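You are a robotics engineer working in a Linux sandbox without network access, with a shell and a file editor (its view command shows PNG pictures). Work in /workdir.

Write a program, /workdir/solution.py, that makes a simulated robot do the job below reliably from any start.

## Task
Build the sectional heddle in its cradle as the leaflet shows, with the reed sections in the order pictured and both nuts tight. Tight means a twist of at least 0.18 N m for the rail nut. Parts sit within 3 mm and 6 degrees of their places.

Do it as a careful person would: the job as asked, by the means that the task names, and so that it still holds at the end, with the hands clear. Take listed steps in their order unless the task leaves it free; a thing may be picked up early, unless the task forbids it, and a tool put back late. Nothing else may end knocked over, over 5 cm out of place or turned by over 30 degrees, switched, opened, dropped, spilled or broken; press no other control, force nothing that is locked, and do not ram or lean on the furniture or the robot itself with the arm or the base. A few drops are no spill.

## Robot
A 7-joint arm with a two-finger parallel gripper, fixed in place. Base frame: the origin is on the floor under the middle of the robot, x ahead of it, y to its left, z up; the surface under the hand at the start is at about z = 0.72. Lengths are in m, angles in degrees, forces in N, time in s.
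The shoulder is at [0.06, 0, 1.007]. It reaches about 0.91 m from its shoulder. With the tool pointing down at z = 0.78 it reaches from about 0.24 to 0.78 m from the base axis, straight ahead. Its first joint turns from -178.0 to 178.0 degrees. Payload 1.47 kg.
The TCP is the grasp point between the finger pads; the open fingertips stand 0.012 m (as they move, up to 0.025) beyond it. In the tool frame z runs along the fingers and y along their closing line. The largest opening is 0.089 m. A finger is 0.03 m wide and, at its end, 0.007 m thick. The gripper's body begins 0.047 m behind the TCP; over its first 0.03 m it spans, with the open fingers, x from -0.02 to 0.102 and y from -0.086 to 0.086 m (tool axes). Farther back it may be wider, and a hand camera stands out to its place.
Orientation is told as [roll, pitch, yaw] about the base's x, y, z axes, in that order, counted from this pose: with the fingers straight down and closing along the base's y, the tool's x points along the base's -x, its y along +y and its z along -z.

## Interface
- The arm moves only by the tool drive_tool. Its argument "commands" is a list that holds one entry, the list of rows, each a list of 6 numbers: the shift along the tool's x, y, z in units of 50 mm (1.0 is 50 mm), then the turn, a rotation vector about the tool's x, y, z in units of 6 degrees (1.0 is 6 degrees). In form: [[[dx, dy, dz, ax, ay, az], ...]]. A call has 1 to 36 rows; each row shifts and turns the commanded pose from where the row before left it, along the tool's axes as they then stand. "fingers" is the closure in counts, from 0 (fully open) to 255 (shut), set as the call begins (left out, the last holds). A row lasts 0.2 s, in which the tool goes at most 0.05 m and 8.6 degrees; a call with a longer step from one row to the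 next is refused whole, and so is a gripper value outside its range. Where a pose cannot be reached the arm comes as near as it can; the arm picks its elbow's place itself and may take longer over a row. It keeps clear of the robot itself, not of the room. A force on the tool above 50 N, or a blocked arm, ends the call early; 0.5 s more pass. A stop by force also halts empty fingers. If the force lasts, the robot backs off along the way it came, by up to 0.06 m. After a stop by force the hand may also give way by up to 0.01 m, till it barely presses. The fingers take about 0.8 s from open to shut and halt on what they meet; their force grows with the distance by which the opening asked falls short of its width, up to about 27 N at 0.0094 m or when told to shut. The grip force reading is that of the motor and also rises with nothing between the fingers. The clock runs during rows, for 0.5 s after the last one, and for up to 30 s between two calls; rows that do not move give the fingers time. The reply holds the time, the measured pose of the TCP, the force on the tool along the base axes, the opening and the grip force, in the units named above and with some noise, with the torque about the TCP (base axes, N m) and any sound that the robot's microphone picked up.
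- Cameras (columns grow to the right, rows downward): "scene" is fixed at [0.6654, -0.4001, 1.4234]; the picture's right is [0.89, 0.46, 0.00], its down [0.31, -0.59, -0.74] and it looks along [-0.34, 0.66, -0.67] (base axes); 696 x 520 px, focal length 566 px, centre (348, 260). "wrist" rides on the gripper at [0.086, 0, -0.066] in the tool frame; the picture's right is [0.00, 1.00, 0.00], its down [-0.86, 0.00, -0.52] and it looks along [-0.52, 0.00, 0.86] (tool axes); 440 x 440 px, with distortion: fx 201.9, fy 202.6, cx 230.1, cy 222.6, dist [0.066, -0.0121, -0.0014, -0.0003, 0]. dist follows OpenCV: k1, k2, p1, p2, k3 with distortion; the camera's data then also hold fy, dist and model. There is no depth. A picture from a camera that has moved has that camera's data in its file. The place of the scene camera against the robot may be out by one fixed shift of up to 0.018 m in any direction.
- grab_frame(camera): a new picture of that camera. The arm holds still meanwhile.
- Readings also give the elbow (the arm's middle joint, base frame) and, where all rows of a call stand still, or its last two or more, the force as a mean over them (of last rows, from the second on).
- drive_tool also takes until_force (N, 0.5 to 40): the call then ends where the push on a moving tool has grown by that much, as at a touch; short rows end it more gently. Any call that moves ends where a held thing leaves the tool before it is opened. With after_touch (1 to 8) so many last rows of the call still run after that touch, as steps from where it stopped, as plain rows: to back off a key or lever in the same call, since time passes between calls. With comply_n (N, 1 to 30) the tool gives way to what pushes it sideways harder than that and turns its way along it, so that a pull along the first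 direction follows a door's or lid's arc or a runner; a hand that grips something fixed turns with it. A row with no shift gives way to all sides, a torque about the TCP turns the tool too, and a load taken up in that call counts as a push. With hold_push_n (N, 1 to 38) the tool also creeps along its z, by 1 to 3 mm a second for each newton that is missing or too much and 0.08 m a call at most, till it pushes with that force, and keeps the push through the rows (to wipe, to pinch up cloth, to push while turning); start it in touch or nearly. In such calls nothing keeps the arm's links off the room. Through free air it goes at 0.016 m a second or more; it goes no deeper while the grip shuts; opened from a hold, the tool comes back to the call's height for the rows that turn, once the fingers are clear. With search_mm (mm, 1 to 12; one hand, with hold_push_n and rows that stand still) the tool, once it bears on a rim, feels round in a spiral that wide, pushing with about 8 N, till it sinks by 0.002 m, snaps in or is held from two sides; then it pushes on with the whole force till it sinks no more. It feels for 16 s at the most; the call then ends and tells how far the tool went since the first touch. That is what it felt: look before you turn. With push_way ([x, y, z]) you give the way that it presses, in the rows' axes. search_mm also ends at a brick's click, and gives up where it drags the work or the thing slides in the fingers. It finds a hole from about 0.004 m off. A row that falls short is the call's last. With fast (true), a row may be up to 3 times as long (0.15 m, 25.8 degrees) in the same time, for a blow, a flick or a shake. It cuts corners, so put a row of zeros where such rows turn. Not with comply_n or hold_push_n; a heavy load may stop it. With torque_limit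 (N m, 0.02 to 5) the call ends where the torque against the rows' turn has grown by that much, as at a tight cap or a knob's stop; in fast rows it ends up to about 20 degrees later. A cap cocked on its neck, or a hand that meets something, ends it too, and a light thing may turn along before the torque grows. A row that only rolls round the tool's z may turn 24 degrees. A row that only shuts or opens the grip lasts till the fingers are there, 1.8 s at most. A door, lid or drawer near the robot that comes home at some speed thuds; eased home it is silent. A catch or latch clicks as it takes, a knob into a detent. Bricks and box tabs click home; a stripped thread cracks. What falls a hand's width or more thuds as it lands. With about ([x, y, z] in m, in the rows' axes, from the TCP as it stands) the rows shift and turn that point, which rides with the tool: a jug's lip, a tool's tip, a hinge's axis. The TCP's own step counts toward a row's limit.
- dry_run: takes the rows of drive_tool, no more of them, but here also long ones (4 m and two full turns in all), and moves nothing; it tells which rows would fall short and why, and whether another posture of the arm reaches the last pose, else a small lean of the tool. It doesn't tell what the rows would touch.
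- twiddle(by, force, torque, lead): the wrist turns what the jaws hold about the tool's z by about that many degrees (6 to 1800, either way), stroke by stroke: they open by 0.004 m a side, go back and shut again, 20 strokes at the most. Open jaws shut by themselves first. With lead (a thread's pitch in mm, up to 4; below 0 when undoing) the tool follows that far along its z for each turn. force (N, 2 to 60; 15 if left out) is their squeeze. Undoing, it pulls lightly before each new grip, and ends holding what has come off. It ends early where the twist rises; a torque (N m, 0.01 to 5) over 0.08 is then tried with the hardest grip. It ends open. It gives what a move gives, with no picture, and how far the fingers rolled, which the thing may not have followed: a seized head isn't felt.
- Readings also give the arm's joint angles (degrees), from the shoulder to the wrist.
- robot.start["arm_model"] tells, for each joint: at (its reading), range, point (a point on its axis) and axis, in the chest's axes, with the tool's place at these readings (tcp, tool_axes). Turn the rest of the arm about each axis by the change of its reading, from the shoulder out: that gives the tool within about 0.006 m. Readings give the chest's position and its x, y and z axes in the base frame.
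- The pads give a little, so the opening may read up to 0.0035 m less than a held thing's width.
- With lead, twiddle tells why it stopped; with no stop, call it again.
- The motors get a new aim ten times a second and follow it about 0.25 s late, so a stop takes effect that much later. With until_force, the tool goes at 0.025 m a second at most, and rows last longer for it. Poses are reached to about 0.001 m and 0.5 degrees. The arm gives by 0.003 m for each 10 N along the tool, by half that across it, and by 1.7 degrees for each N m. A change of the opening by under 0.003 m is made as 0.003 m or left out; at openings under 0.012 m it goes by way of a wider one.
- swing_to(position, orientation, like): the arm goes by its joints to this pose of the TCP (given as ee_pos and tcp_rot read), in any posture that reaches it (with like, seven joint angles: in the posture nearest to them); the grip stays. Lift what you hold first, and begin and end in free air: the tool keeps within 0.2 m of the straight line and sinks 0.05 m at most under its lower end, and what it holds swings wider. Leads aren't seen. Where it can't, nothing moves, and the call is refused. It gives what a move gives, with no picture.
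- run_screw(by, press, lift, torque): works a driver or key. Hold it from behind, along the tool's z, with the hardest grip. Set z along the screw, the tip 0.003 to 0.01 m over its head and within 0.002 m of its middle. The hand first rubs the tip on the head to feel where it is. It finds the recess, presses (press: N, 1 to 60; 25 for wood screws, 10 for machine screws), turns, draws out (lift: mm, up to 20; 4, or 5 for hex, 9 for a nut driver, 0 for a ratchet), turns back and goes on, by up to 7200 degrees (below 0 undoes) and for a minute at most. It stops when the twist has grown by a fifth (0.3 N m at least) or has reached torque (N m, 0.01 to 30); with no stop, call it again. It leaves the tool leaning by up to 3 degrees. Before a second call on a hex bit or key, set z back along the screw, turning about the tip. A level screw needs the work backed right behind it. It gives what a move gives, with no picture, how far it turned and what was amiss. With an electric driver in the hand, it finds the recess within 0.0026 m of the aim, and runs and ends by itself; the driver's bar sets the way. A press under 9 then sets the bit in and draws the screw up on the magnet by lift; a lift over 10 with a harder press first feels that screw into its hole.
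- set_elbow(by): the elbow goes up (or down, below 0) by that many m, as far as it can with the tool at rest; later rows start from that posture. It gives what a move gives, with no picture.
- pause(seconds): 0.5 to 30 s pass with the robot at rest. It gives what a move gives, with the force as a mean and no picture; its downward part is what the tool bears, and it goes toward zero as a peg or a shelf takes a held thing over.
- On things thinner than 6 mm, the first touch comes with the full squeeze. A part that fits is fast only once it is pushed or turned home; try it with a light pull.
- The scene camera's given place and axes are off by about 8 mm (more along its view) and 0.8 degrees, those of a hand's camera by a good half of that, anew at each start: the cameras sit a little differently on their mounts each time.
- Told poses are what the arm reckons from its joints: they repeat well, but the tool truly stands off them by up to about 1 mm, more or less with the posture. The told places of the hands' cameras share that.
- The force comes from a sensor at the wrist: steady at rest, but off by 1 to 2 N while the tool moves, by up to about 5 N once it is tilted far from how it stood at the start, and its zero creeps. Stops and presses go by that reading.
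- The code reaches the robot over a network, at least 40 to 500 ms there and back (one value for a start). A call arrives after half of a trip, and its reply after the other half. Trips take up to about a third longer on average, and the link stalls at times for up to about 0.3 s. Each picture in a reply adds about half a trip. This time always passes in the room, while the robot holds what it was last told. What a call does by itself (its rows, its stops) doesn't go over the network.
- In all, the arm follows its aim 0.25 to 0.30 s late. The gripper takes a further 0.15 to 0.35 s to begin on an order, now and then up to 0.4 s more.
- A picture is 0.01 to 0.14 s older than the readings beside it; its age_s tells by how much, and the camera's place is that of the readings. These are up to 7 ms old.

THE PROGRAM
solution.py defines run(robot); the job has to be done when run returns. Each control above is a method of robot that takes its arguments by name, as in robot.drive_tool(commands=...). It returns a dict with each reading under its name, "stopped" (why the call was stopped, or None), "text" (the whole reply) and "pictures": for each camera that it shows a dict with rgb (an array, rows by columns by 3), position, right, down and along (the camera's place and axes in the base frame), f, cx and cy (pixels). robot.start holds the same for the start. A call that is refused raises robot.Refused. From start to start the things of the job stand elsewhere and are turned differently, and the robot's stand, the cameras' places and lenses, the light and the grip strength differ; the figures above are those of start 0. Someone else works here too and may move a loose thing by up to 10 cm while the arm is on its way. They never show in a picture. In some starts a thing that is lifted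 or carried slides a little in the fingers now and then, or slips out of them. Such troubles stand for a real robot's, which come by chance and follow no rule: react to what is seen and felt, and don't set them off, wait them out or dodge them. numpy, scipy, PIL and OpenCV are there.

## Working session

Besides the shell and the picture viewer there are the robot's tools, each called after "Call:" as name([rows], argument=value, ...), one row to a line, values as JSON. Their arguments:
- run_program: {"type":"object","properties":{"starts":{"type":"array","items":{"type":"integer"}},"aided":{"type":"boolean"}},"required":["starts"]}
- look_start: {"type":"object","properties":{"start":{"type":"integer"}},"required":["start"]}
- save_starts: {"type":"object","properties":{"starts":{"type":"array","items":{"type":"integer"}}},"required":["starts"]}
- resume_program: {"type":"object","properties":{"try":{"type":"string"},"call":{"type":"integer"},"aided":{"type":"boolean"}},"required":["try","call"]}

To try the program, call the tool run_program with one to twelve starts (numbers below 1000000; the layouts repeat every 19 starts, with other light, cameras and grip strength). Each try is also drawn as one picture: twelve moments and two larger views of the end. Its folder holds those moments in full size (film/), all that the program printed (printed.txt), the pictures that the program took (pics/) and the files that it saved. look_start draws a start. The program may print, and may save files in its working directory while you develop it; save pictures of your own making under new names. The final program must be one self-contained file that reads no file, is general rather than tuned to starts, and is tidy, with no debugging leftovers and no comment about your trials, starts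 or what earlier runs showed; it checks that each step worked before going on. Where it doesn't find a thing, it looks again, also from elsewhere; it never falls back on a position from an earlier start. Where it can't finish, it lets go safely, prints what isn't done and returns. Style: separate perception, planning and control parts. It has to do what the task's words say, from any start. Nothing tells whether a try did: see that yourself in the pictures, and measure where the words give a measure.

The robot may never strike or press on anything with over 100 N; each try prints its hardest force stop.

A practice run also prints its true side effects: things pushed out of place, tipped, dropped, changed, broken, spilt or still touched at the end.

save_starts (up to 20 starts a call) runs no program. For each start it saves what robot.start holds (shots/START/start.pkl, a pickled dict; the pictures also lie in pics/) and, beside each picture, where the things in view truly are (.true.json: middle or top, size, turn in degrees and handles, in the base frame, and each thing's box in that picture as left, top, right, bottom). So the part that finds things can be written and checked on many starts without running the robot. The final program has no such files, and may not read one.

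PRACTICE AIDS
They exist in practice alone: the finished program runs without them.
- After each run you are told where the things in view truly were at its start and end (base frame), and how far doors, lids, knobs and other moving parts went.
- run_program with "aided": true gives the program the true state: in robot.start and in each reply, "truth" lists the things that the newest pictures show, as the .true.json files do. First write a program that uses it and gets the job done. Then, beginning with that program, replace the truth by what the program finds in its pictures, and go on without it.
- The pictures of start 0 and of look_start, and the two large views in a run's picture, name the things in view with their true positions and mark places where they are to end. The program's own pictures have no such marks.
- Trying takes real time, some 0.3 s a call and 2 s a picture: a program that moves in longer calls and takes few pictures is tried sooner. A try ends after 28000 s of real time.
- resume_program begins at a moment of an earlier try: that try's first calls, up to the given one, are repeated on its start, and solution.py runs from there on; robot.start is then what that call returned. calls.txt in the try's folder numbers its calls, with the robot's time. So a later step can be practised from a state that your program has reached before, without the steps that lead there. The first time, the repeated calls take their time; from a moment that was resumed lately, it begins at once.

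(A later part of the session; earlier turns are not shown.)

```bash
cd /workdir && cat src/e_plan.py
```

```text
# ======================================================================================
# Planning
# ======================================================================================

CRUISE_HEIGHT = 1.08


class Kinematics:
    """The arm's joints, for telling which poses it reaches with its elbow up."""

    def __init__(self, start):
        model = start["arm_model"]
        chest = frame(np.array(start["chest axes"]).T, start["chest position"])
        self.zero, self.limits = np.array(model["at"]) * DEG, np.array(model["range"]) * DEG
        self.points = moved(chest, model["point"])
        self.axes = unit(np.array(model["axis"]) @ chest[:3, :3].T)
        self.tool = chest @ frame(Rotation.from_matrix(np.array(model["tool_axes"]).T).as_matrix(), model["tcp"])
        self.shoulder = self.points[0]

    def forward(self, joints):
        pose, axes, points = np.eye(4), [], []
        for axis, point, angle in zip(self.axes, self.points, joints - self.zero):
            axes.append(pose[:3, :3] @ axis)
            points.append(moved(pose, point))
            spin = cv2.Rodrigues(axis * angle)[0]
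            pose = pose @ frame(spin, point - spin @ point)
        pose = pose @ self.tool
        return pose, np.c_[np.cross(axes, pose[:3, 3] - np.array(points)), axes].T

    def solve(self, pose):
        """Joint angles for the pose, or None if it is out of reach."""
        out = pose[:2, 3] - self.shoulder[:2]
        bearing = np.arctan2(out[1], out[0])
        joints = np.array([bearing, 20 * DEG, 0, 100 * DEG, 0, 60 * DEG, wrap(bearing - heading(pose))])
        used = [0, 1, 3, 4, 5, 6]
        for _ in range(30):
            now, jacobian = self.forward(joints)
            miss = np.r_[pose[:3, 3] - now[:3, 3], cv2.Rodrigues(pose[:3, :3] @ now[:3, :3].T)[0].ravel()]
            if norm(miss) < 5e-4:
                return wrap(joints)
            jacobian = jacobian[:, used]
            step = np.linalg.solve(jacobian.T @ jacobian + 1e-4 * np.eye(6), jacobian.T @ miss)
            joints[used] += step / max(1, np.abs(step).max() / 0.4)
        return None

    def reaches(self, pose, least_bend=40 * DEG):
        joints = self.solve(pose)
        return (joints is not None and joints[3] > least_bend
                and (np.minimum(joints - self.limits[:, 0], self.limits[:, 1] - joints) > 15 * DEG).all())

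    def drawn_in(self, pose):
        """The pose, shifted toward the robot as far as is needed to reach it."""
        inward = unit(self.shoulder[:2] - pose[:2, 3])
        for step in np.arange(0, 0.25, 0.01):
            nearer = shift(*(inward * step)) @ pose
            joints = self.solve(nearer)
            if joints is not None and joints[3] > 38 * DEG:
                return nearer
        return pose


def hand_pose(place, yaw=0.0, tilt=0.0):
    """The tool pointing down at a place. At yaw 0 its camera is on the place's -x side; a tilt raises the camera."""
    return place @ turn("z", yaw) @ TOOL_DOWN @ turn("y", tilt)


def lookout_poses():
    """High views all round the front of the robot."""
    return [hand_pose(turn("z", bearing * DEG) @ shift(0.4, 0, CRUISE_HEIGHT), -90 * DEG) for bearing in (-50, 0, 50, 100, -100)]


def survey_poses(cradle, variant):
    """Views along the table from both ends, varied enough to calibrate the hand's camera."""
    cradle = cradle @ shift(0.025 * np.sin(2.4 * variant), 0.02 * (np.cos(2.4 * variant) - 1))
    stations = [(-0.31, -0.04, 0.20, 0, 15), (-0.17, 0.02, 0.18, 0, -18), (-0.06, 0.06, 0.23, 0, 22),
                (0.06, 0.06, 0.23, 0, 22), (0.05, -0.09, 0.18, 0, 15), (0.22, 0.0, 0.19, 0, 0),
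                (0.26, -0.04, 0.21, -90, 0), (0.31, -0.04, 0.20, 180, 15), (0.17, 0.02, 0.18, 180, -18),
                (-0.02, -0.08, 0.18, 180, 20), (-0.22, 0.0, 0.19, 180, 0), (-0.22, -0.04, 0.21, -90, 0)]
    return [hand_pose(cradle @ shift(x, y, z), yaw * DEG, tilt * DEG) for x, y, z, yaw, tilt in stations]


def inspection_poses(cradle):
    """Slanting views of the heddle's front."""
    return [hand_pose(cradle @ shift(-side * 0.08, -0.09, 0.18), (90 - side * 55) * DEG, -10 * DEG) for side in (-1, 1)]


def poses_along(start, end, spin, shares):
    """Poses at these shares of the straight way; spin is the turn about the vertical."""
    rest = untwist(inv(turn("z", spin) @ start) @ end)[3:]
    return [frame((turn("z", share * spin) @ start @ twist(np.r_[0, 0, 0, share * rest]))[:3, :3],
                  start[:3, 3] + share * (end[:3, 3] - start[:3, 3])) for share in shares]


def row_shares(start, end, spin, step):
    """The share of the way that is done after each row, eased at both ends."""
    rest = untwist(inv(turn("z", spin) @ start) @ end)[3:]
    length = max(distance(start, end) / step, (abs(spin) + norm(rest)) / (8 * DEG))
    speeds = np.r_[0.25, 0.6, np.ones(int(np.ceil(length)) - 1), 0.6, 0.25] if length > 0.5 else np.ones(1)
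    return np.cumsum(speeds) / speeds.sum()


def line(start, end, step, spin=0.0):
    return poses_along(start, end, spin, row_shares(start, end, spin, step))


class Terrain:
    """How high the things stand over each spot of the table, in the table's own axes."""

    CELL, HALF = 1.5 * MM, np.array([0.7, 0.45])

    def __init__(self, origin, parts):
        self.to_table, self.grown = inv(origin), {}
        self.heights = np.full((2 * self.HALF[::-1] / self.CELL).astype(int), -1, np.float32)
        for part in parts:
            for solid in part.shape.solids:
                self._add(self.to_table @ part.pose, solid)

    def _add(self, pose, solid):
        corners, planes = moved(pose, solid.corners), solid.planes @ inv(pose)
        cells = self.cells(corners)
        mask = np.zeros(np.ptp(cells, axis=0)[::-1] + 1, np.uint8)
        cells = np.argwhere(cv2.fillConvexPoly(mask, cv2.convexHull(cells - cells.min(0)), 1))[:, ::-1] + cells.min(0)
        roofs = planes[planes[:, 2] > 0.15]
        tops = (-((cells * self.CELL - self.HALF) @ roofs[:, :2].T + roofs[:, 3]) / roofs[:, 2]).min(1)
        np.maximum.at(self.heights, (cells[:, 1], cells[:, 0]), np.minimum(tops, corners[:, 2].max()))

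    def cells(self, points):
        cells = ((points[:, :2] + self.HALF) / self.CELL).round()
        return np.clip(cells, 0, np.array(self.heights.shape[::-1]) - 1).astype(np.int32)

    def height(self, points):
        """How far the lowest of the points is above the table."""
        return moved(self.to_table, points)[:, 2].min()

    def overlap(self, points, margin):
        """How far the points have to rise to keep the margin from all things."""
        if margin not in self.grown:
            size = 2 * round(margin / self.CELL) + 1
            self.grown[margin] = cv2.dilate(self.heights, cv2.getStructuringElement(cv2.MORPH_ELLIPSE, (size, size)))
        points = moved(self.to_table, points)
        columns, rows = self.cells(points).T
        return (self.grown[margin][rows, columns] + margin - points[:, 2]).max()

    def room(self, points):
        """The margin that the points keep to the sides, in coarse steps; half of it will do from above."""
        for margin in np.array([14, 8, 4, 2]) * MM * (self.height(points) > 0.3 * MM):
            if margin and self.overlap(points, margin) < margin / 2 + 0.5 * MM:
                return margin
        return 0.0

    def route(self, start, end, spin, cloud, step):
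        """Rows that rise from the start, cross over all things and finish at or above the end."""
        shares = np.r_[0, row_shares(start, end, spin, step)]
        fine = np.interp(np.arange(3 * len(shares) - 2) / 3, np.arange(len(shares)), shares)
        needs = []
        for pose in poses_along(start, end, spin, fine):
            points = moved(pose, cloud)
            needs.append(pose[2, 3] + max(0, self.overlap(points, 14 * MM), 20 * MM - self.height(points)))
        rows = np.arange(len(shares))
        needs = (np.array(needs) - np.maximum(np.abs(rows[:, None] - np.arange(len(fine)) / 3) - 0.7, 0) * step).max(1)
        heights = np.minimum(np.maximum.accumulate(needs), np.maximum.accumulate(needs[::-1])[::-1])
        poses = [shift(z=z - pose[2, 3]) @ pose for z, pose in zip(heights, poses_along(start, end, spin, shares))]
        return line(start, poses[0], step) + poses[1:]


class Grip:
    """A way to hold a part: the tool's pose in the part's frame, and how much the choice is disliked.

    The hand comes down the place's z axis, tilted; the place lies between the pads, this deep from their tips."""

    def __init__(self, place, width, depth, tilt, cost=0.0, aside=0.0, slack=14 * MM):
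        self.pads = np.array([aside, 0, fingertip(width) - depth])
        self.tool = hand_pose(place, 0, tilt) @ shift(*-self.pads)
        self.width, self.opening, self.tilt, self.cost = width, round(min(width + slack, FULL_OPENING), 3), tilt, cost

    def cloud(self):
        return np.vstack([hand_cloud(self.opening), hand_cloud(self.width)])

    def clears(self, shape):
        """Whether only the pads touch the part."""
        points = moved(inv(self.tool), shape.cloud)
        return all(solid.clearance(points).min() > 2 * MM for solid in [*HAND_BODY, HAND_CAMERA, *finger_solids(self.opening)])


def top_grip(x, z, width, depth, yaw, tilt=0.0, cost=0.0):
    return Grip(shift(z=z) @ turn("z", yaw) @ shift(x), width, depth, tilt, cost + abs(tilt) / (5 * DEG) + (tilt < 0))


@functools.lru_cache(maxsize=None)
def grips_for(shape):
    """Grips from the part's top, the cheapest first."""
    ends, around = (0, np.pi), np.arange(24) * 15 * DEG
    tilts = np.array([0, 8, 14, -10, 20, 26, 32, -20]) * DEG
    if shape is REED:
        grips = [top_grip(0, 93 * MM, REED_THICKNESS, 11 * MM, yaw, tilt) for yaw in ends for tilt in tilts]
    elif shape is STUDDED_RAIL:
        grips = [top_grip(x * MM, z * MM, RAIL_WIDTH, depth * MM, yaw, 0, abs(x) / 10 + cost)
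                 for yaw in ends for x in (0, -20, 20, -40, 40, -60, 60) for z, depth, cost in ((16, 10, 0), (20, 6, 8))]
    elif shape is GROOVED_RAIL:
        grips = [top_grip(-x * MM, z * MM, RAIL_WIDTH, depth * MM, yaw, 0, cost + more)
                 for yaw in ends for x, cost in ((62, 0), (80, 2), (30, 4), (0, 4))
                 for z, depth, more in ((12, 8, 0), (17, 5, 8))]
    elif shape is POST:
        grips = [top_grip(0, 64 * MM, 2 * POST_RADIUS, 12 * MM, yaw, tilt) for yaw in around for tilt in tilts]
    else:
        ways = [(0, tilt) for tilt in tilts] + list(itertools.product((-8, 8), tilts[:4]))
        grips = [top_grip(x * MM, 7.5 * MM + FINGER_WIDTH / 2 * np.sin(abs(tilt)), 2 * NUT_RADIUS, 5.5 * MM, yaw, tilt, abs(x) / 3)
                 for yaw in around for x, tilt in ways]
    return sorted(grips, key=lambda grip: grip.cost)


STRAIGHT_NUT_GRIPS = [grip for grip in grips_for(NUT) if not grip.cost]
ON_SIDE = turn("y", -np.pi / 2)
ON_FACE = turn("z", -np.pi / 2) @ ON_SIDE
END_TO_END = ON_SIDE @ turn("z", np.pi / 2)


def low_grips(place, width, reach, cost=0.0):
    """Grips on a lying part, for which the fingertips' lowest corner goes this far under the place."""
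    grips, half = [], FINGER_WIDTH / 2
    for yaw, tilt, slack in block((0, np.pi), np.array([-32, -20, -10, 0, 12, 24, 36, 45, 52, 58]) * DEG, (14 * MM, 6 * MM)):
        aside = reach * np.sin(tilt) - half * np.clip(tilt / (35 * DEG), -1, 1)
        depth = (reach - half * abs(np.sin(tilt)) - aside * np.sin(tilt)) / np.cos(tilt)
        grips.append(Grip(place @ turn("z", yaw), width, depth, tilt, cost + 2 * (slack < 10 * MM), aside, slack))
    return grips


@functools.lru_cache(maxsize=None)
def fallen_grips_for(shape):
    """Grips on a part that has fallen over, the cheapest first. The table's columns: where along the part,
    how it lies, the width, the reach (all in millimetres) and the cost."""
    rolls = [(turn("z", angle * DEG) @ ON_SIDE, abs(angle) / 8) for angle in (0, -16, 16, -32, 32)]
    table = {REED: [(93, ON_FACE, 44, 2.5, 0), (54, ON_FACE, 42, 2.5, 2), (19, ON_FACE, 44, 2.5, 3),
                    (93, ON_SIDE, 8, 0, 0), (54, ON_SIDE, 4, 0, 2), (15, ON_SIDE, 8, 0, 3)],
             POST: [(z, lying, 18, 7 - cost, cost + (z == 39)) for z in (14, 39, 64) for lying, cost in rolls]
             + [(39, END_TO_END, 78, 7, 3)],
             NUT: [(7.5, ON_SIDE, 26, 9, 2), (6, END_TO_END, 12, 6, 3)]
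             + [(7.5, turn("z", k * 30 * DEG) @ turn("x", np.pi), 26, 3, 0) for k in range(6)]}
    grips = [grip for z, lying, width, reach, cost in table.get(shape, [])
             for grip in low_grips(shift(z=z * MM) @ lying, width * MM, reach * MM, cost)]
    if shape is NUT:
        grips += [Grip(shift(z=7.5 * MM) @ ON_SIDE @ turn("z", yaw), 2 * NUT_RADIUS, depth * MM, tilt * DEG, aside=aside * MM)
                  for yaw in (0, np.pi) for tilt, depth, aside in ((-32, 4.5, 0), (36, 3.5, 0), (45, 3, -1.5), (54, 3, -3))]
    return sorted((grip for grip in grips if grip.clears(shape)), key=lambda grip: grip.cost)


PRESSES = sorted((Grip(turn("z", k * np.pi / 4), 0, 0, tilt * DEG, abs(tilt) / 10, -np.sign(tilt) * FINGER_WIDTH / 2, 0)
                  for k in range(8) for tilt in (0, 15, -15, 30, 45)), key=lambda press: press.cost)


def way_in(tool):
    """The direction from which open fingers come: from as nearly above as their pads allow."""
    return unit(np.eye(3)[2] - tool[2, 1] * tool[:3, 1])


class Plan:
    """How a part gets to its seat: the grip, its turn on the seat and the side from which it comes down."""

    def __init__(self, part, grip, seat, turned, aside):
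        self.part, self.grip, self.seat, self.turned, self.aside = part, grip, seat, turned, aside

    def tool_at(self, offset=np.eye(4)):
        """The tool's pose that puts the held part at this offset from its seat."""
        return self.seat.pose @ offset @ self.turned @ inv(self.part.pose)

    def offset_at(self, tool):
        return inv(self.seat.pose) @ tool @ self.part.pose @ inv(self.turned)


class Drag:
    """How shut fingertips that press on a part take it along: their pose on the part, and their way."""

    def __init__(self, part, tool, way):
        self.part, self.tool, self.way, self.opening = part, tool, way, 0.0


def alike(a, b):
    difference = untwist(inv(a) @ b)
    return norm(difference[:3]) < 6 * MM and norm(difference[3:]) < 18 * DEG


def on_table(points):
    """Whether points in the cradle's frame lie over the stretch of the table that may be used."""
    return np.abs(points[:, 0]).max() < 0.44 and points[:, 1].min() > -0.16


def gap_between(a, b):
    return cKDTree(moved(a.pose, a.shape.cloud[::5])).query(moved(b.pose, b.shape.cloud[::5]))[0].min()


def summit(shape, pose):
    """The spot on top of a lying part, over its middle."""
    points = moved(pose, shape.cloud)
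    over = points[norm((points - moved(pose, shape.middle))[:, :2], axis=1) < 5 * MM]
    return shift(*moved(pose, shape.middle)[:2], over[:, 2].max())


class Planner:
    """Chooses grips that are clear of all things and within reach, both where a part is and where it goes."""

    def __init__(self, kinematics, bench):
        self.kinematics, self.bench, self.failed_poses = kinematics, bench, []

    def terrain(self, without=None):
        return Terrain(self.bench.origin, [part for part in self.bench.others(without) if not part.held])

    def final_terrain(self, without):
        """The table as it will be when only the nuts are left to fit."""
        seats = [seat for seat in self.bench.seats() if seat.shape is not NUT]
        staying = [part for part in self.bench.others(without) if part.name not in {seat.name for seat in seats}]
        return Terrain(self.bench.origin, staying + seats)

    def strain(self, tool, grip, terrain, rise):
        """How awkward it is to bring the hand to this pose from a little higher; infinite if it cannot be done."""
        slant, roll = np.arccos(np.clip(-tool[2, 2], -1, 1)), np.arcsin(abs(tool[2, 1]))
        if slant > 62 * DEG or roll > 36 * DEG or abs(moved(terrain.to_table @ tool, [0, 0, -0.3])[0]) > 0.56:
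            return np.inf
        points = moved(tool, grip.cloud)
        room = terrain.room(points)
        if room and roll > 3 * DEG:
            room = min(room, *[terrain.room(points + way_in(tool) * back) for back in (10 * MM, 35 * MM)])
        if not (room and self.kinematics.reaches(tool) and self.kinematics.reaches(shift(z=rise) @ tool, 30 * DEG)):
            return np.inf
        return 12 * MM / room + (slant / (30 * DEG)) ** 2

    def usable(self, grips, pose, terrain):
        """Those of the grips that can be taken on a part at this pose, with their costs."""
        for grip in grips:
            strain = self.strain(pose @ grip.tool, grip, terrain, 45 * MM)
            if strain < np.inf and not any(alike(pose @ grip.tool, failed) for failed in self.failed_poses):
                yield grip, grip.cost + strain

    def aside(self, seat):
        """A reed comes down a little away from its neighbour, and the grooved rail where it hides nothing."""
        if seat.shape is REED:
            xs = [moved(inv(seat.pose), reed.pose[:3, 3]) for reed in self.bench.shaped(REED) if not reed.held]
            return shift(x=-4 * MM * sum(np.sign(x[0]) for x in xs if 30 * MM < norm(x) < 60 * MM))
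        return shift(y=-50 * MM * (seat.shape is GROOVED_RAIL))

    def turns(self, seat, grip):
        """The part's possible turns on the seat, with their costs. The camera should look along the heddle."""
        if seat.shape.is_round:
            x, y = grip.tool[:2, 1].round(6) + 0.0
            flips = [np.eye(4)] + [POST.flip] * (seat.shape is POST and grip not in grips_for(POST))
            return [(flip @ turn("z", k * np.pi / 4 + np.arctan2(x, y)), 2 * (k % 4 > 0)) for k in range(8) for flip in flips]
        return [(turned, 3 * (seat.shape is REED and (turned @ grip.tool)[0, 0] > 0))
                for turned in (np.eye(4), turn("z", np.pi))]

    def choose(self, part, grips, seats, hand):
        """The best plan for bringing the part to one of the seats, or None."""
        terrain, best, least = self.terrain(part), None, np.inf
        for grip, cost in self.usable(grips, part.pose, terrain):
            if grip.cost + 2 > least:
                break
            tool = part.pose @ grip.tool
            for seat in seats:
                for turned, dislike in self.turns(seat, grip):
                    there = seat.reached @ turned @ grip.tool
                    total = cost + dislike + np.abs(wrap(np.diff([heading(x) for x in (hand, tool, there)]))).sum() / np.pi
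                    total += distance(tool, there) / 0.2 * (len(seats) > 1)
                    if total + 0.8 < least and abs(there[2, 1]) < 0.05:
                        total += self.strain(there, grip, terrain, seat.guided + 20 * MM)
                        if total < least:
                            best, least = Plan(part, grip, seat, turned, self.aside(seat)), total
        return best

    def fitting(self, part, seat, hand):
        """A plan that brings the part to its place in the heddle, or None."""
        grips = grips_for(part.shape)
        if part.shape is NUT:
            grips = STRAIGHT_NUT_GRIPS if part.standing else grips + fallen_grips_for(NUT)
        return self.choose(part, sorted(grips, key=lambda grip: grip.cost), [seat], hand)

    def awkward(self, nut):
        """Whether a standing nut could not be gripped straight when its turn comes."""
        return nut.standing and not any(self.usable(STRAIGHT_NUT_GRIPS, nut.pose, self.final_terrain(nut)))

    def clearings(self, part, rests, margin, drop=0.0):
        """Seats on free spots of the table for a part that rests in one of these ways, the nearest first."""
        cradle, terrain, seats = self.bench.shaped(CRADLE)[0], self.terrain(part), []
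        for rest in rests:
            points = moved(rest, part.shape.cloud)
            rest = shift(*-moved(rest, part.shape.middle)[:2], drop - points[:, 2].min()) @ rest
            points = moved(rest, part.shape.cloud)
            for x, y in itertools.product(np.arange(-0.39, 0.4, 0.03), np.arange(-0.145, 0.11, 0.015)):
                if on_table(points + (x, y, 0)) and terrain.overlap(moved(cradle.pose, points + (x, y, 0)), margin) < 0:
                    seats.append(Seat(part.name, part.shape, cradle, shift(x, y) @ rest))
        return sorted(seats, key=lambda seat: distance(seat.pose, part.pose))

    def free_slots(self, part):
        terrain = self.terrain(part)
        return [slot for slot in self.bench.slots() if terrain.overlap(moved(slot.pose, [[0, 0, 20 * MM]]), 4 * MM) < 0]

    def stands(self, part):
        """Free spots of the table where the part can stand till it is gripped from its top."""
        rests = [turn("z", k * np.pi / 4) for k in range(4 if part.shape is REED else 1)]
        terrain = self.final_terrain(part) if part.shape in (NUT, GROOVED_RAIL) else self.terrain(part)
        grips = [grip for grip in grips_for(part.shape) if not grip.cost]
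        seats = self.clearings(part, rests, 24 * MM)
        return [seat for seat in seats[::1 + len(seats) // 50]
                if any(self.usable(grips[::1 + len(grips) // 9], seat.pose, terrain))]

    def relocation(self, part, hand, clear_of=None):
        """A plan that brings a standing part to a better spot, well away from another if that is given; or None."""
        seats = [seat for seat in self.stands(part) if not clear_of or gap_between(seat, clear_of) > gap_between(part, clear_of) + 30 * MM]
        return self.choose(part, grips_for(part.shape), seats, hand)

    def laying(self, part, usable, holders, hand):
        """A plan that lays a part down so that it can be brought to one of the holders next, or None."""
        terrain = self.terrain(part)
        good = [grip for grip in fallen_grips_for(part.shape) if grip.cost < 2 and any(
            self.strain(seat.reached @ turned @ grip.tool, grip, terrain, seat.guided + 20 * MM) < 8
            for seat in holders for turned, _ in self.turns(seat, grip) if abs((turned @ grip.tool)[2, 1]) < 0.05)]
        rests = [turn("z", k * np.pi / 4) @ inv(ON_FACE if part.shape is REED else ON_SIDE) for k in range(8)]
        drop = 8 * MM * (part.shape is NUT and part.pose[2, 2] < -0.7)
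        for seat in self.clearings(part, rests, 16 * MM, drop) if good else []:
            if any(cost < 8 for _, cost in self.usable(good, shift(z=-drop) @ seat.pose, terrain)):
                plan = self.choose(part, usable, [seat], hand)
                if plan:
                    return plan
        return None

    def righting(self, part, seat, hand):
        """A plan that stands a fallen part up, or else lays it down where that can be done next; or None."""
        usable = [grip for grip, _ in self.usable(fallen_grips_for(part.shape), part.pose, self.terrain(part))]
        if not usable:
            return None
        if part.shape is NUT:
            return self.laying(part, usable, [seat], hand)
        for holders in [self.free_slots] * (part.shape is REED) + [self.stands]:
            seats = holders(part)
            plan = self.choose(part, usable, seats, hand) or self.laying(part, usable, seats[:12], hand)
            if plan:
                return plan
        return None

    def slides(self, part, flat, terrain):
        """The shifts over the table that take a part, without climbing anything, to where it lies flat."""
        propped, landed = moved(part.pose, part.shape.cloud), moved(flat, part.shape.cloud)
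        limit = max(terrain.overlap(propped, 0), 0) + 1.5 * MM
        for angle in np.arange(16) * np.pi / 8:
            for length in np.arange(1, 25) * 5 * MM:
                way = self.bench.origin[:3, :2] @ (length * np.cos(angle), length * np.sin(angle))
                if not on_table(moved(terrain.to_table, landed + way)):
                    break
                if terrain.overlap(landed + way, 0) < 0:
                    yield way
                elif terrain.overlap(propped + way, 0) > limit:
                    break

    def dragging(self, part):
        """A drag that takes a hemmed-in part to where the fingers have room, or None."""
        shape, terrain = part.shape, self.terrain(part)
        flat = put_down(shape, part.pose, self.bench.origin, np.abs(part.pose[2, :2 if shape in (REED, POST) else 3]).argmax())
        grips = [grip for grip in grips_for(shape) + fallen_grips_for(shape)
                 if grip.cost <= 2 and (flat @ grip.tool)[2, 2] < -0.95 and not grip.tilt]
        rooms = [(max([terrain.room(moved(shift(*way) @ flat @ grip.tool, grip.cloud)) for grip in grips[:12]], default=0), way)
                 for way in self.slides(part, flat, terrain)]
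        for _, way in sorted((x for x in rooms if x[0] > 3 * MM), key=lambda x: 12 * MM / x[0] + norm(x[1]) / (25 * MM)):
            start, end = summit(shape, part.pose), shift(*way) @ summit(shape, flat)
            for press in PRESSES:
                tools = [spot @ frame(self.bench.origin[:3, :3]) @ press.tool for spot in poses_along(start, end, 0, (0, 0.5, 1))]
                if all(self.strain(tool, press, terrain, 45 * MM) < np.inf for tool in tools):
                    return Drag(part, inv(part.pose) @ tools[0], way)
        return None

    def making_room(self, part, hand):
        """A plan that takes a loose neighbour away from the part, or None."""
        movable = [other for other in self.bench.loose() if other is not part and other.standing and other.shape in (NUT, GROOVED_RAIL)]
        for other in sorted(movable, key=lambda other: gap_between(part, other)):
            plan = gap_between(part, other) < 50 * MM and self.relocation(other, hand, part)
            if plan:
                return plan
        return None

    def next_step(self, part, seat, hand):
        """What to do next to get the part to its seat: a plan, a drag, or None."""
        plan = self.fitting(part, seat, hand) or (not part.standing and self.righting(part, seat, hand))
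        if plan:
            return plan
        grips = grips_for(part.shape) + fallen_grips_for(part.shape)
        hemmed_in = not any(self.usable(grips, part.pose, self.terrain(part)))
        tall = part.standing and part.shape in (REED, POST)
        return (hemmed_in and not tall and self.dragging(part)) or self.making_room(part, hand)
```

```bash
cd /workdir && cat src/f_control.py src/g_job.py
```

```text
# ======================================================================================
# Control: the arm
# ======================================================================================

STROKE = 110 * DEG


class Setback(Exception):
    """A step did not work out and has to be tried afresh."""


class Arm:
    """Moves the hand in base coordinates and takes pictures."""

    def __init__(self, robot):
        self.robot, self.reply = robot, robot.start
        self.kinematics = Kinematics(robot.start)
        self.hand_camera, self.room_camera = Camera(True), Camera(False)
        self.aim, self.held_width = self.pose, None

    @property
    def pose(self):
        axes = Rotation.from_euler("xyz", self.reply["tcp_rot"], degrees=True).as_matrix()
        return frame(axes @ TOOL_DOWN[:3, :3], self.reply["ee_pos"])

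    @property
    def gap(self):
        return float(np.clip(self.reply["finger_gap"], 0, FULL_OPENING))

    @property
    def holding(self):
        return self.held_width is not None and abs(self.gap - self.held_width) < 3.5 * MM

    def drive(self, rows, **options):
        """One call. Tells whether it was stopped, and raises if that was not asked for or the load is gone."""
        self.reply = self.robot.drive_tool(commands=[np.round(rows, 6).tolist()], **options)
        stopped = self.reply["stopped"]
        if self.held_width and not self.holding:
            self.aim = self.pose
            raise Setback("the part is not in the fingers")
        if stopped and not {"until_force", "hold_push_n", "torque_limit"} & set(options):
            self.aim = self.pose
            raise Setback(f"the move ended early ({stopped})")
        return bool(stopped)

    def follow(self, path, rest=0, **options):
        """Drives through the poses, one a row, then stands for some rows. Tells whether a touch ended it."""
        path = list(path)
        path += [path[-1] if path else self.aim] * rest
        while path:
            chunk, path = path[:36], path[36:]
            touched = self.drive([untwist(inv(a) @ b) / spreads(50, 50, 50, 6, 6, 6)
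                                  for a, b in zip([self.aim] + chunk, chunk)], **options)
            start, self.aim = self.aim, chunk[-1]
            if touched:
                way = unit(self.aim[:3, 3] - start[:3, 3])
                self.aim = shift(*(way * (way @ (self.pose - self.aim)[:3, 3]))) @ self.aim
            miss = untwist(inv(self.aim) @ self.pose)
            if norm(miss[:3]) > 6 * MM or norm(miss[3:]) > 2.5 * DEG:
                self.aim = self.pose
            if touched:
                return True
        return False

    def spin_to(self, target):
        """The turn about the vertical that leads to the target, the way round that the last joint allows."""
        spin = wrap(heading(target) - heading(self.aim))
        joints, now = self.kinematics.solve(target), np.array(self.reply["joint angles"]) * DEG
        if joints is not None and distance(self.aim, target) + abs(spin) * 0.1 > 0.03:
            expected = (joints - now) @ [1, 0, np.cos(now[1]), 0, 0, 0, -1]
            spin += 2 * np.pi * np.round((expected - spin) / (2 * np.pi))
        return spin

    def move(self, target, step=0.01, rest=0):
        self.follow(line(self.aim, target, step, wrap(heading(target) - heading(self.aim))), rest)

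    def rise(self, height, rest=0):
        self.move(shift(z=height) @ self.aim, 0.015, rest)

    def feel(self, targets, force, rest=0):
        """Slow straight moves that end at a touch. Tells whether they did."""
        path = []
        for start, end in zip([self.aim] + targets, targets):
            count = int(np.ceil(distance(start, end) / (5 * MM)))
            path += poses_along(start, end, wrap(heading(end) - heading(start)), np.arange(1, count + 1) / count)
        return self.follow(path, rest, until_force=force)

    def sink(self, depth, force, rest=0):
        return self.feel([shift(z=-depth) @ self.aim], force, rest)

    def open(self, gap):
        counts = np.interp(gap / MM, [0, 18.8, 29.6, 36.8, 54, 71.6, 88.8], [255, 200, 170, 150, 100, 50, 0])
        self.held_width = None
        self.follow([], 3, fingers=int(round(counts)))

    def close(self, width):
        self.held_width = width
        self.follow([], 5, fingers=255)

    def twiddle(self, torque, pitch):
        """Turns a nut down its thread for a while, stroke by stroke."""
        self.held_width = None
        self.reply = self.robot.twiddle(by=1800, force=15, torque=torque, lead=pitch / MM)
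        self.aim = self.pose

    def roll(self, angle, rows, **options):
        return self.follow([self.aim @ turn("z", angle * (k + 1) / rows) for k in range(rows)], **options)

    def wring(self, width, torque, rows):
        """One clockwise stroke with the hardest grip. Tells whether the torque was reached."""
        back = -(STROKE / 2 + self.reply["joint angles"][6] * DEG)
        self.roll(back, 1 + int(abs(back) / (20 * DEG)), rest=2)
        self.close(width)
        reached = self.roll(STROKE, rows, torque_limit=torque)
        self.open(width + 12 * MM)
        return reached

    def swing(self, target):
        """Goes to a pose in free air and arrives with the elbow up."""
        joints = self.kinematics.solve(target)
        angles = Rotation.from_matrix(target[:3, :3] @ TOOL_DOWN[:3, :3].T).as_euler("xyz", degrees=True)
        try:
            if joints is not None:
                self.reply = self.robot.swing_to(position=target[:3, 3].tolist(), orientation=angles.tolist(),
                                                 like=(joints / DEG).tolist())
                self.aim = self.pose
        except self.robot.Refused:
            pass
        self.follow(line(self.aim, target, 0.03, self.spin_to(target)), 1)

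    def raise_elbow(self):
        """The elbow wanders sideways over many moves; this puts it back on top."""
        if abs(self.reply["joint angles"][2]) > 30:
            print("   elbow", self.reply["joint angles"], self.reply["elbow"], self.reply["ee_pos"])  # DEV
            self.reply = self.robot.set_elbow(by=0.3)
            print("   elbow", self.reply["joint angles"], self.reply["elbow"], self.reply["ee_pos"], self.reply["time"])  # DEV

    def look(self):
        """A picture from the hand. The moves that follow are reckoned from the pose that it tells."""
        view = View(self.robot.grab_frame(camera="wrist")["pictures"]["wrist"], self.hand_camera, self.gap)
        self.aim = view.tool
        return view

    def look_from_room(self):
        return View(self.robot.grab_frame(camera="scene")["pictures"]["scene"], self.room_camera, self.gap, self.pose)


# ======================================================================================
# Control: handling the parts
# ======================================================================================

HOVER, DRAG_FORCE = 3.5 * MM, 4
TIGHT_TORQUE, AMPLE_TORQUE, THREAD_PITCH = 0.18, 0.23, 1 * MM
NUDGES = [(0, 0, 0), (0, 0, 0), (1, 0, 0), (-1, 0, 0), (0, 1, 0), (0, -1, 0), (0, 0, 1), (0, 0, -1),
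          (1, 1, 0), (-1, -1, 0), (1, -1, 0), (-1, 1, 0), (2, 0, 0), (-2, 0, 0)]


class Handler:
    """Picks parts up and fits them to their seats, by sight and by touch."""

    def __init__(self, arm, bench, planner):
        self.arm, self.bench, self.planner = arm, bench, planner
        self.hold = self.way_back = None

    def travel(self, target, rest=4):
        """Goes over all things to the target, or to a pose straight above it."""
        arm = self.arm
        cloud = hand_cloud(round(arm.gap + 1 * MM, 3))
        if self.hold:
            cloud = np.vstack([cloud, moved(self.hold.part.pose, self.hold.part.shape.cloud) + (0, 0, 5 * MM)])
        step = 0.025 if self.hold else 0.033
        arm.follow(self.planner.terrain().route(arm.aim, target, arm.spin_to(target), cloud, step), rest)

    def tour(self, poses):
        """Takes a picture from each pose, or from as near to it as the arm gets."""
        views = []
        for pose in poses:
            self.travel(self.arm.kinematics.drawn_in(pose), rest=5)
            self.arm.raise_elbow()
            views.append(self.arm.look())
        return views

    def watch(self):
        view = self.arm.look()
        self.hold.update(view, self.bench.parts)
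        return view

    def approach(self, part, grip):
        """Goes near the grip's pose on a part, and checks the part's place from there."""
        self.arm.open(grip.opening)
        back = way_in(part.pose @ grip.tool)
        self.travel(shift(*back * 45 * MM) @ part.pose @ grip.tool)
        self.arm.raise_elbow()
        if not self.bench.confirm(part, [self.arm.look()], AT_KNOWN_HEIGHT):
            self.bench.parts.remove(part)
            raise Setback(f"the {part.name} is not where it was")
        near = shift(*back * 35 * MM) @ part.pose @ grip.tool
        self.arm.move(shift(z=max(0, self.arm.aim[2, 3] - near[2, 3] - 10 * MM)) @ near)
        return near

    def reach(self, part, grip):
        """Brings the open fingers round a part and closes them. A grip that fails is not tried again."""
        near, target = self.approach(part, grip), part.pose @ grip.tool
        try:
            if self.arm.feel([near, target], 6):
                if distance(self.arm.aim, target) > 2 * MM:
                    raise Setback(f"the fingers met something on the way to the {part.name}")
                self.arm.rise(1.5 * MM)
            self.arm.close(grip.width)
        except Setback:
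            self.planner.failed_poses.append(target)
            self.bench.parts.remove(part)
            raise

    def pick(self, part, grip):
        arm = self.arm
        self.reach(part, grip)
        cradle, socket = self.bench.shaped(CRADLE)[0], {REED: TENON, POST: PEG_HEIGHT}.get(part.shape, 0.0)
        home = Seat(part.name, part.shape, cradle, inv(cradle.pose) @ part.pose, socket * part.standing)
        self.way_back = Plan(part, grip, home, np.eye(4), np.eye(4))
        if home.guided and part.shape is POST:
            self.bench.parts.append(Part("peg", PEG, part.pose))
        view = arm.look()
        print("   closed", arm.gap, untwist(inv(part.pose @ grip.tool) @ view.tool) / U)  # DEV
        self.hold = Hold(part, grip, view.tool)
        self.hold.update(view, self.bench.parts)
        arm.rise(30 * MM, 3)
        self.watch()

    def aim(self, plan, offset, tolerance):
        """Looks and corrects till the held part is at this offset from its seat."""
        swivel = np.clip(tolerance / plan.part.shape.ends.max(), 0.15 * DEG, 0.6 * DEG)
        for gain in 1.0, 0.7, 0.7, 0.7, 0.7, None:
            view = self.watch()
            self.bench.confirm(plan.seat.base, [view], NEARLY_KNOWN)
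            miss = untwist(inv(offset) @ plan.offset_at(view.tool))
            print("   miss", miss / U)  # DEV
            miss[3:] *= np.abs(miss[3:]) > [0.7 * DEG, max(swivel, 0.4 * DEG), swivel]
            if gain is None or (norm(miss[:2]) < tolerance and abs(miss[2]) < 3 * tolerance and not miss[3:].any()):
                return
            place = plan.seat.pose @ offset
            self.arm.move(place @ inv(twist(gain * miss)) @ inv(place) @ view.tool, rest=2)

    def heights_left(self, plan):
        """How far the two ends of the held part are above its seat."""
        offset = plan.offset_at(self.watch().tool)
        print("   left", untwist(offset) / U, self.arm.reply["wrist_force"], self.arm.reply["ft_torque"])  # DEV
        return moved(offset, plan.part.shape.ends)[:, 2]

    def bring(self, plan):
        """Carries the held part to just over its seat. A long part keeps higher, as its ends may droop."""
        arm, height = self.arm, plan.seat.guided + 12 * MM + 0.09 * plan.part.shape.ends.max()
        self.travel(plan.tool_at(plan.aside @ shift(z=height)))
        reached = plan.offset_at(arm.aim)[2, 3]
        if reached > height + 20 * MM:
            self.aim(plan, plan.aside @ shift(z=reached), 1.5 * MM)
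            arm.feel([plan.tool_at(plan.aside @ shift(z=height))], 5, rest=2)
        self.bench.confirm(plan.seat.base, [self.watch()], AT_KNOWN_HEIGHT)
        arm.move(plan.tool_at(shift(z=height - 5 * MM)))
        arm.move(plan.tool_at(shift(z=plan.seat.guided + HOVER)), rest=2)

    def enter(self, plan):
        """Feels the held part past the rim of its seat. Where it lands on the rim, it tries a little aside."""
        guided = plan.seat.guided
        for x, y, swivel in np.array(NUDGES) * (1.8 * MM if plan.part.shape is REED else 1.1 * MM):
            self.aim(plan, upright(x, y, guided + HOVER, swivel / STUD_X), 0.6 * MM)
            self.arm.sink(HOVER + 8 * MM, 5, rest=1)
            left = self.heights_left(plan)
            if left.max() <= guided - 4 * MM:
                return left.max()
            self.arm.rise(guided + HOVER - left.min(), 2)
        raise Setback(f"the {plan.part.name} does not go in")

    def insert(self, plan):
        """Fits the held part and presses it home; a nut goes as far as its thread. Tells the height left.

        A slide along a reed is hard to see, so one that is well in and goes no further is taken to be home."""
        self.bring(plan)
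        left = self.enter(plan)
        for force in 6, 12, 20:
            self.arm.sink(left + 5 * MM, force)
            left = self.heights_left(plan).max()
            if plan.part.shape is NUT:
                return left
            if left < (9 * MM if plan.part.shape is REED and force > 6 else 2 * MM):
                return 0.0
        raise Setback(f"the {plan.part.name} does not go home")

    def set_down(self, plan):
        """Lowers the held part on a spot that does not guide it. Tells the height left."""
        self.travel(shift(z=25 * MM) @ plan.tool_at())
        self.watch()
        self.arm.move(shift(z=max(20 * MM, self.arm.aim[2, 3] - plan.tool_at()[2, 3])) @ plan.tool_at())
        self.arm.feel([shift(z=-5 * MM) @ plan.tool_at()], 4)
        self.arm.rise(1 * MM)
        return 0.0

    def place(self, plan):
        left = self.insert(plan) if plan.seat.guided else self.set_down(plan)
        plan.part.pose, plan.part.held = shift(z=left) @ plan.seat.pose @ plan.turned, False
        self.hold = None

    def drag(self, drag):
        """Presses lightly on a part and takes it along. It has to be found anew afterwards."""
        arm, part = self.arm, drag.part
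        near = self.approach(part, drag)
        arm.feel([near, shift(z=-6 * MM) @ part.pose @ drag.tool], DRAG_FORCE)
        self.bench.parts.remove(part)
        arm.follow(line(arm.aim, shift(*drag.way) @ arm.aim, 2.5 * MM), hold_push_n=DRAG_FORCE, push_way=(-arm.aim[2, :3]).tolist())
        arm.aim = arm.pose
        arm.rise(40 * MM)

    def withdraw(self, part, grip):
        """Lets go, backs off and checks that the part has stayed."""
        self.arm.open(grip.opening)
        for rise in 45 * MM, 30 * MM:
            self.arm.rise(rise, 3)
            if self.bench.shows(part, [self.arm.look()]):
                return
        self.bench.parts.remove(part)
        raise Setback(f"the {part.name} did not stay in place")

    def wring_tight(self, grip):
        """Tells whether the nut is felt to be tight. Weak fingers slip short of the ample torque, but each
        further slow stroke still adds to the margin."""
        if not any(self.arm.wring(grip.width, TIGHT_TORQUE, 14) for _ in range(10)):
            return False
        for _ in range(10):
            if self.arm.wring(grip.width, AMPLE_TORQUE, 36):
                break
        return True

    def screw(self, nut, seat, grip):
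        """Turns the nut between the fingers down till it is tight."""
        arm = self.arm
        for _ in range(6):
            arm.twiddle(AMPLE_TORQUE, THREAD_PITCH)
            print("   twiddle", arm.reply["fingers rolled"], arm.reply["strokes"])  # DEV
            nut.pose = seat.pose @ shift(z=1.5 * MM)
            if not self.bench.confirm(nut, [arm.look()], ON_THREAD):
                raise Setback("the nut is not on its stud")
            print("   nut at", untwist(inv(seat.pose) @ nut.pose) / U, untwist(inv(seat.pose) @ arm.aim @ inv(grip.tool)) / U)  # DEV
            height = max(0.0, (inv(seat.pose) @ nut.pose)[2, 3])
            nut.pose = seat.pose @ shift(z=height)
            place = upright(*nut.pose[:3, 3], heading(arm.aim) - heading(grip.tool))
            arm.move(shift(z=1.5 * MM) @ place @ grip.tool, rest=2)
            if height < 1.5 * MM and self.wring_tight(grip):
                nut.pose, nut.tight = seat.pose, True
                return
        raise Setback("the nut does not get tight")

    def let_go(self):
        """Puts a part that is still held back where it came from, and frees the hand."""
        arm = self.arm
        try:
            if self.hold and arm.holding:
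                arm.rise(0.0)
                self.place(self.way_back)
        except Setback:
            if arm.holding:
                arm.sink(0.2, 5)
        if self.hold:
            self.bench.parts.remove(self.hold.part)
        self.hold = None
        arm.open(min(max(arm.gap, arm.held_width or 0) + 12 * MM * bool(arm.held_width), FULL_OPENING))
        arm.rise(max(0.0, self.bench.origin[2, 3] + 0.19 - arm.aim[2, 3]))


# ======================================================================================
# The job
# ======================================================================================

ROUNDS, STEPS = 8, 30


class Builder:
    def __init__(self, robot):
        self.arm = Arm(robot)
        self.bench = self.planner = self.handler = None

    def find_cradle(self):
        """Spots the cradle from the room's camera, or else from the hand at several bearings."""
        arm = self.arm
        cradle = spot_cradle(View(arm.robot.start["pictures"]["scene"], arm.room_camera, arm.gap, arm.pose))
        arm.rise(max(0, CRUISE_HEIGHT - arm.aim[2, 3]))
        for pose in lookout_poses():
            if cradle is None:
                arm.swing(pose)
                cradle = next((x for x in map(spot_cradle, (arm.look_from_room(), arm.look())) if x is not None), None)
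        if cradle is None:
            raise Setback("the cradle is not in sight")
        first = survey_poses(cradle, 0)[0]
        arm.swing(arm.kinematics.drawn_in(shift(z=CRUISE_HEIGHT - first[2, 3]) @ first))
        self.bench = Bench(cradle)
        self.planner = Planner(arm.kinematics, self.bench)
        self.handler = Handler(arm, self.bench, self.planner)

    def survey(self, variant):
        """Looks the table over, from other places for each variant, and takes stock."""
        self.bench.take_stock(self.handler.tour(survey_poses(self.bench.origin, variant)))
        print("survey", len(REC.log), untwist(self.arm.hand_camera.error) / U)  # DEV
        print([(part.name, *(untwist(inv(self.bench.origin) @ part.pose) / U)[[0, 1, 2]].round().astype(int).tolist(), round(float(getattr(part, "share", 0)), 2), *np.round(part.tint if part.shape is REED else []).astype(int).tolist()) for part in self.bench.parts])  # DEV
        if self.bench.missing():
            raise Setback("not found: " + ", ".join(self.bench.missing()))

    def carry_out(self, plan):
        print("   grip", plan.part.name, round(heading(inv(self.bench.origin) @ plan.part.pose @ plan.grip.tool) / DEG), round(heading(plan.turned @ plan.grip.tool) / DEG), round(plan.grip.tilt / DEG), plan.grip.tool[:3, 3] / MM, "to", untwist(inv(self.bench.origin) @ plan.seat.pose) / U)  # DEV
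        self.handler.pick(plan.part, plan.grip)
        self.handler.place(plan)
        if plan.seat.guided and plan.grip in STRAIGHT_NUT_GRIPS:
            self.handler.screw(plan.part, plan.seat, plan.grip)
        self.handler.withdraw(plan.part, plan.grip)

    def stage_nuts(self):
        """Moves nuts that could not be gripped straight at the end to where they can."""
        for nut in self.bench.loose("nut"):
            plan = self.planner.awkward(nut) and self.planner.relocation(nut, self.arm.aim)
            if plan:
                print("relocating", len(REC.log), plan.seat.on_base[:2, 3])  # DEV
                self.carry_out(plan)

    def fill(self, seat):
        """Takes one step toward filling the seat. A part that has fallen is seen to before its twin."""
        self.stage_nuts()
        print(seat.name, self.arm.reply["time"], len(REC.log))  # DEV
        for part in sorted(self.bench.loose(seat.name), key=lambda part: (part.standing, distance(part.pose, seat.pose))):
            print("fallen", untwist(inv(self.bench.origin) @ part.pose) / U) if not part.standing else None  # DEV
            step = self.planner.next_step(part, seat, self.arm.aim)
            if isinstance(step, Drag):
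                print("drag", step.way @ self.bench.origin[:3, :3] / MM)  # DEV
                self.handler.drag(step)
                raise Setback(f"the {part.name} had to be dragged clear")
            if step:
                return self.carry_out(step)
        raise Setback(f"no way was found to bring the {seat.name} to its place")

    def tighten(self, nut, seat):
        """Finishes a nut that is on its stud already."""
        grip = next(self.planner.usable(STRAIGHT_NUT_GRIPS, nut.pose, self.planner.terrain(nut)), [None])[0]
        if not grip:
            raise Setback("no way was found to grip the nut on its stud")
        self.handler.reach(nut, grip)
        self.handler.screw(nut, seat, grip)
        self.handler.withdraw(nut, grip)

    def undone(self):
        """The empty seats in the leaflet's order, then those with a slack nut; each with what sits there."""
        pairs = [(seat, self.bench.occupant(seat)) for seat in self.bench.seats()]
        return ([(seat, part) for seat, part in pairs if not part]
                + [(seat, part) for seat, part in pairs if part and part.shape is NUT and not part.tight])

    def assemble(self):
        for _ in range(STEPS):
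            if not self.undone():
                return
            seat, part = self.undone()[0]
            self.tighten(part, seat) if part else self.fill(seat)
        raise Setback("the work makes no headway")

    def inspect(self):
        """The names of the heddle's parts that a last look does not bear out."""
        views = self.handler.tour(inspection_poses(self.bench.origin))
        self.arm.rise(80 * MM)
        return [seat.name for seat in self.bench.seats() if not self.bench.bears_out(seat, views)]

    def build(self):
        """Each round begins with a survey and goes on till the job is done or something goes wrong."""
        for variant in range(ROUNDS):
            try:
                if not self.bench or not self.bench.shaped(CRADLE):
                    self.find_cradle()
                self.survey(variant)
                self.assemble()
                doubts = ", ".join(self.inspect())
                print(f"Fitted, but not borne out at the end: {doubts}." if doubts else "The heddle is built and tight.")
                return
            except Setback as setback:
                print(f"Setback: {setback}.")
                print(len(REC.log))  # DEV
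                if self.handler:
                    self.handler.let_go()
        names = [seat.name for seat, _ in self.undone()] if self.bench and self.bench.seats() else ["everything"]
        print("Not done:", ", ".join(names) or "the last check")


def run(robot):
    Builder(robot).build()
```

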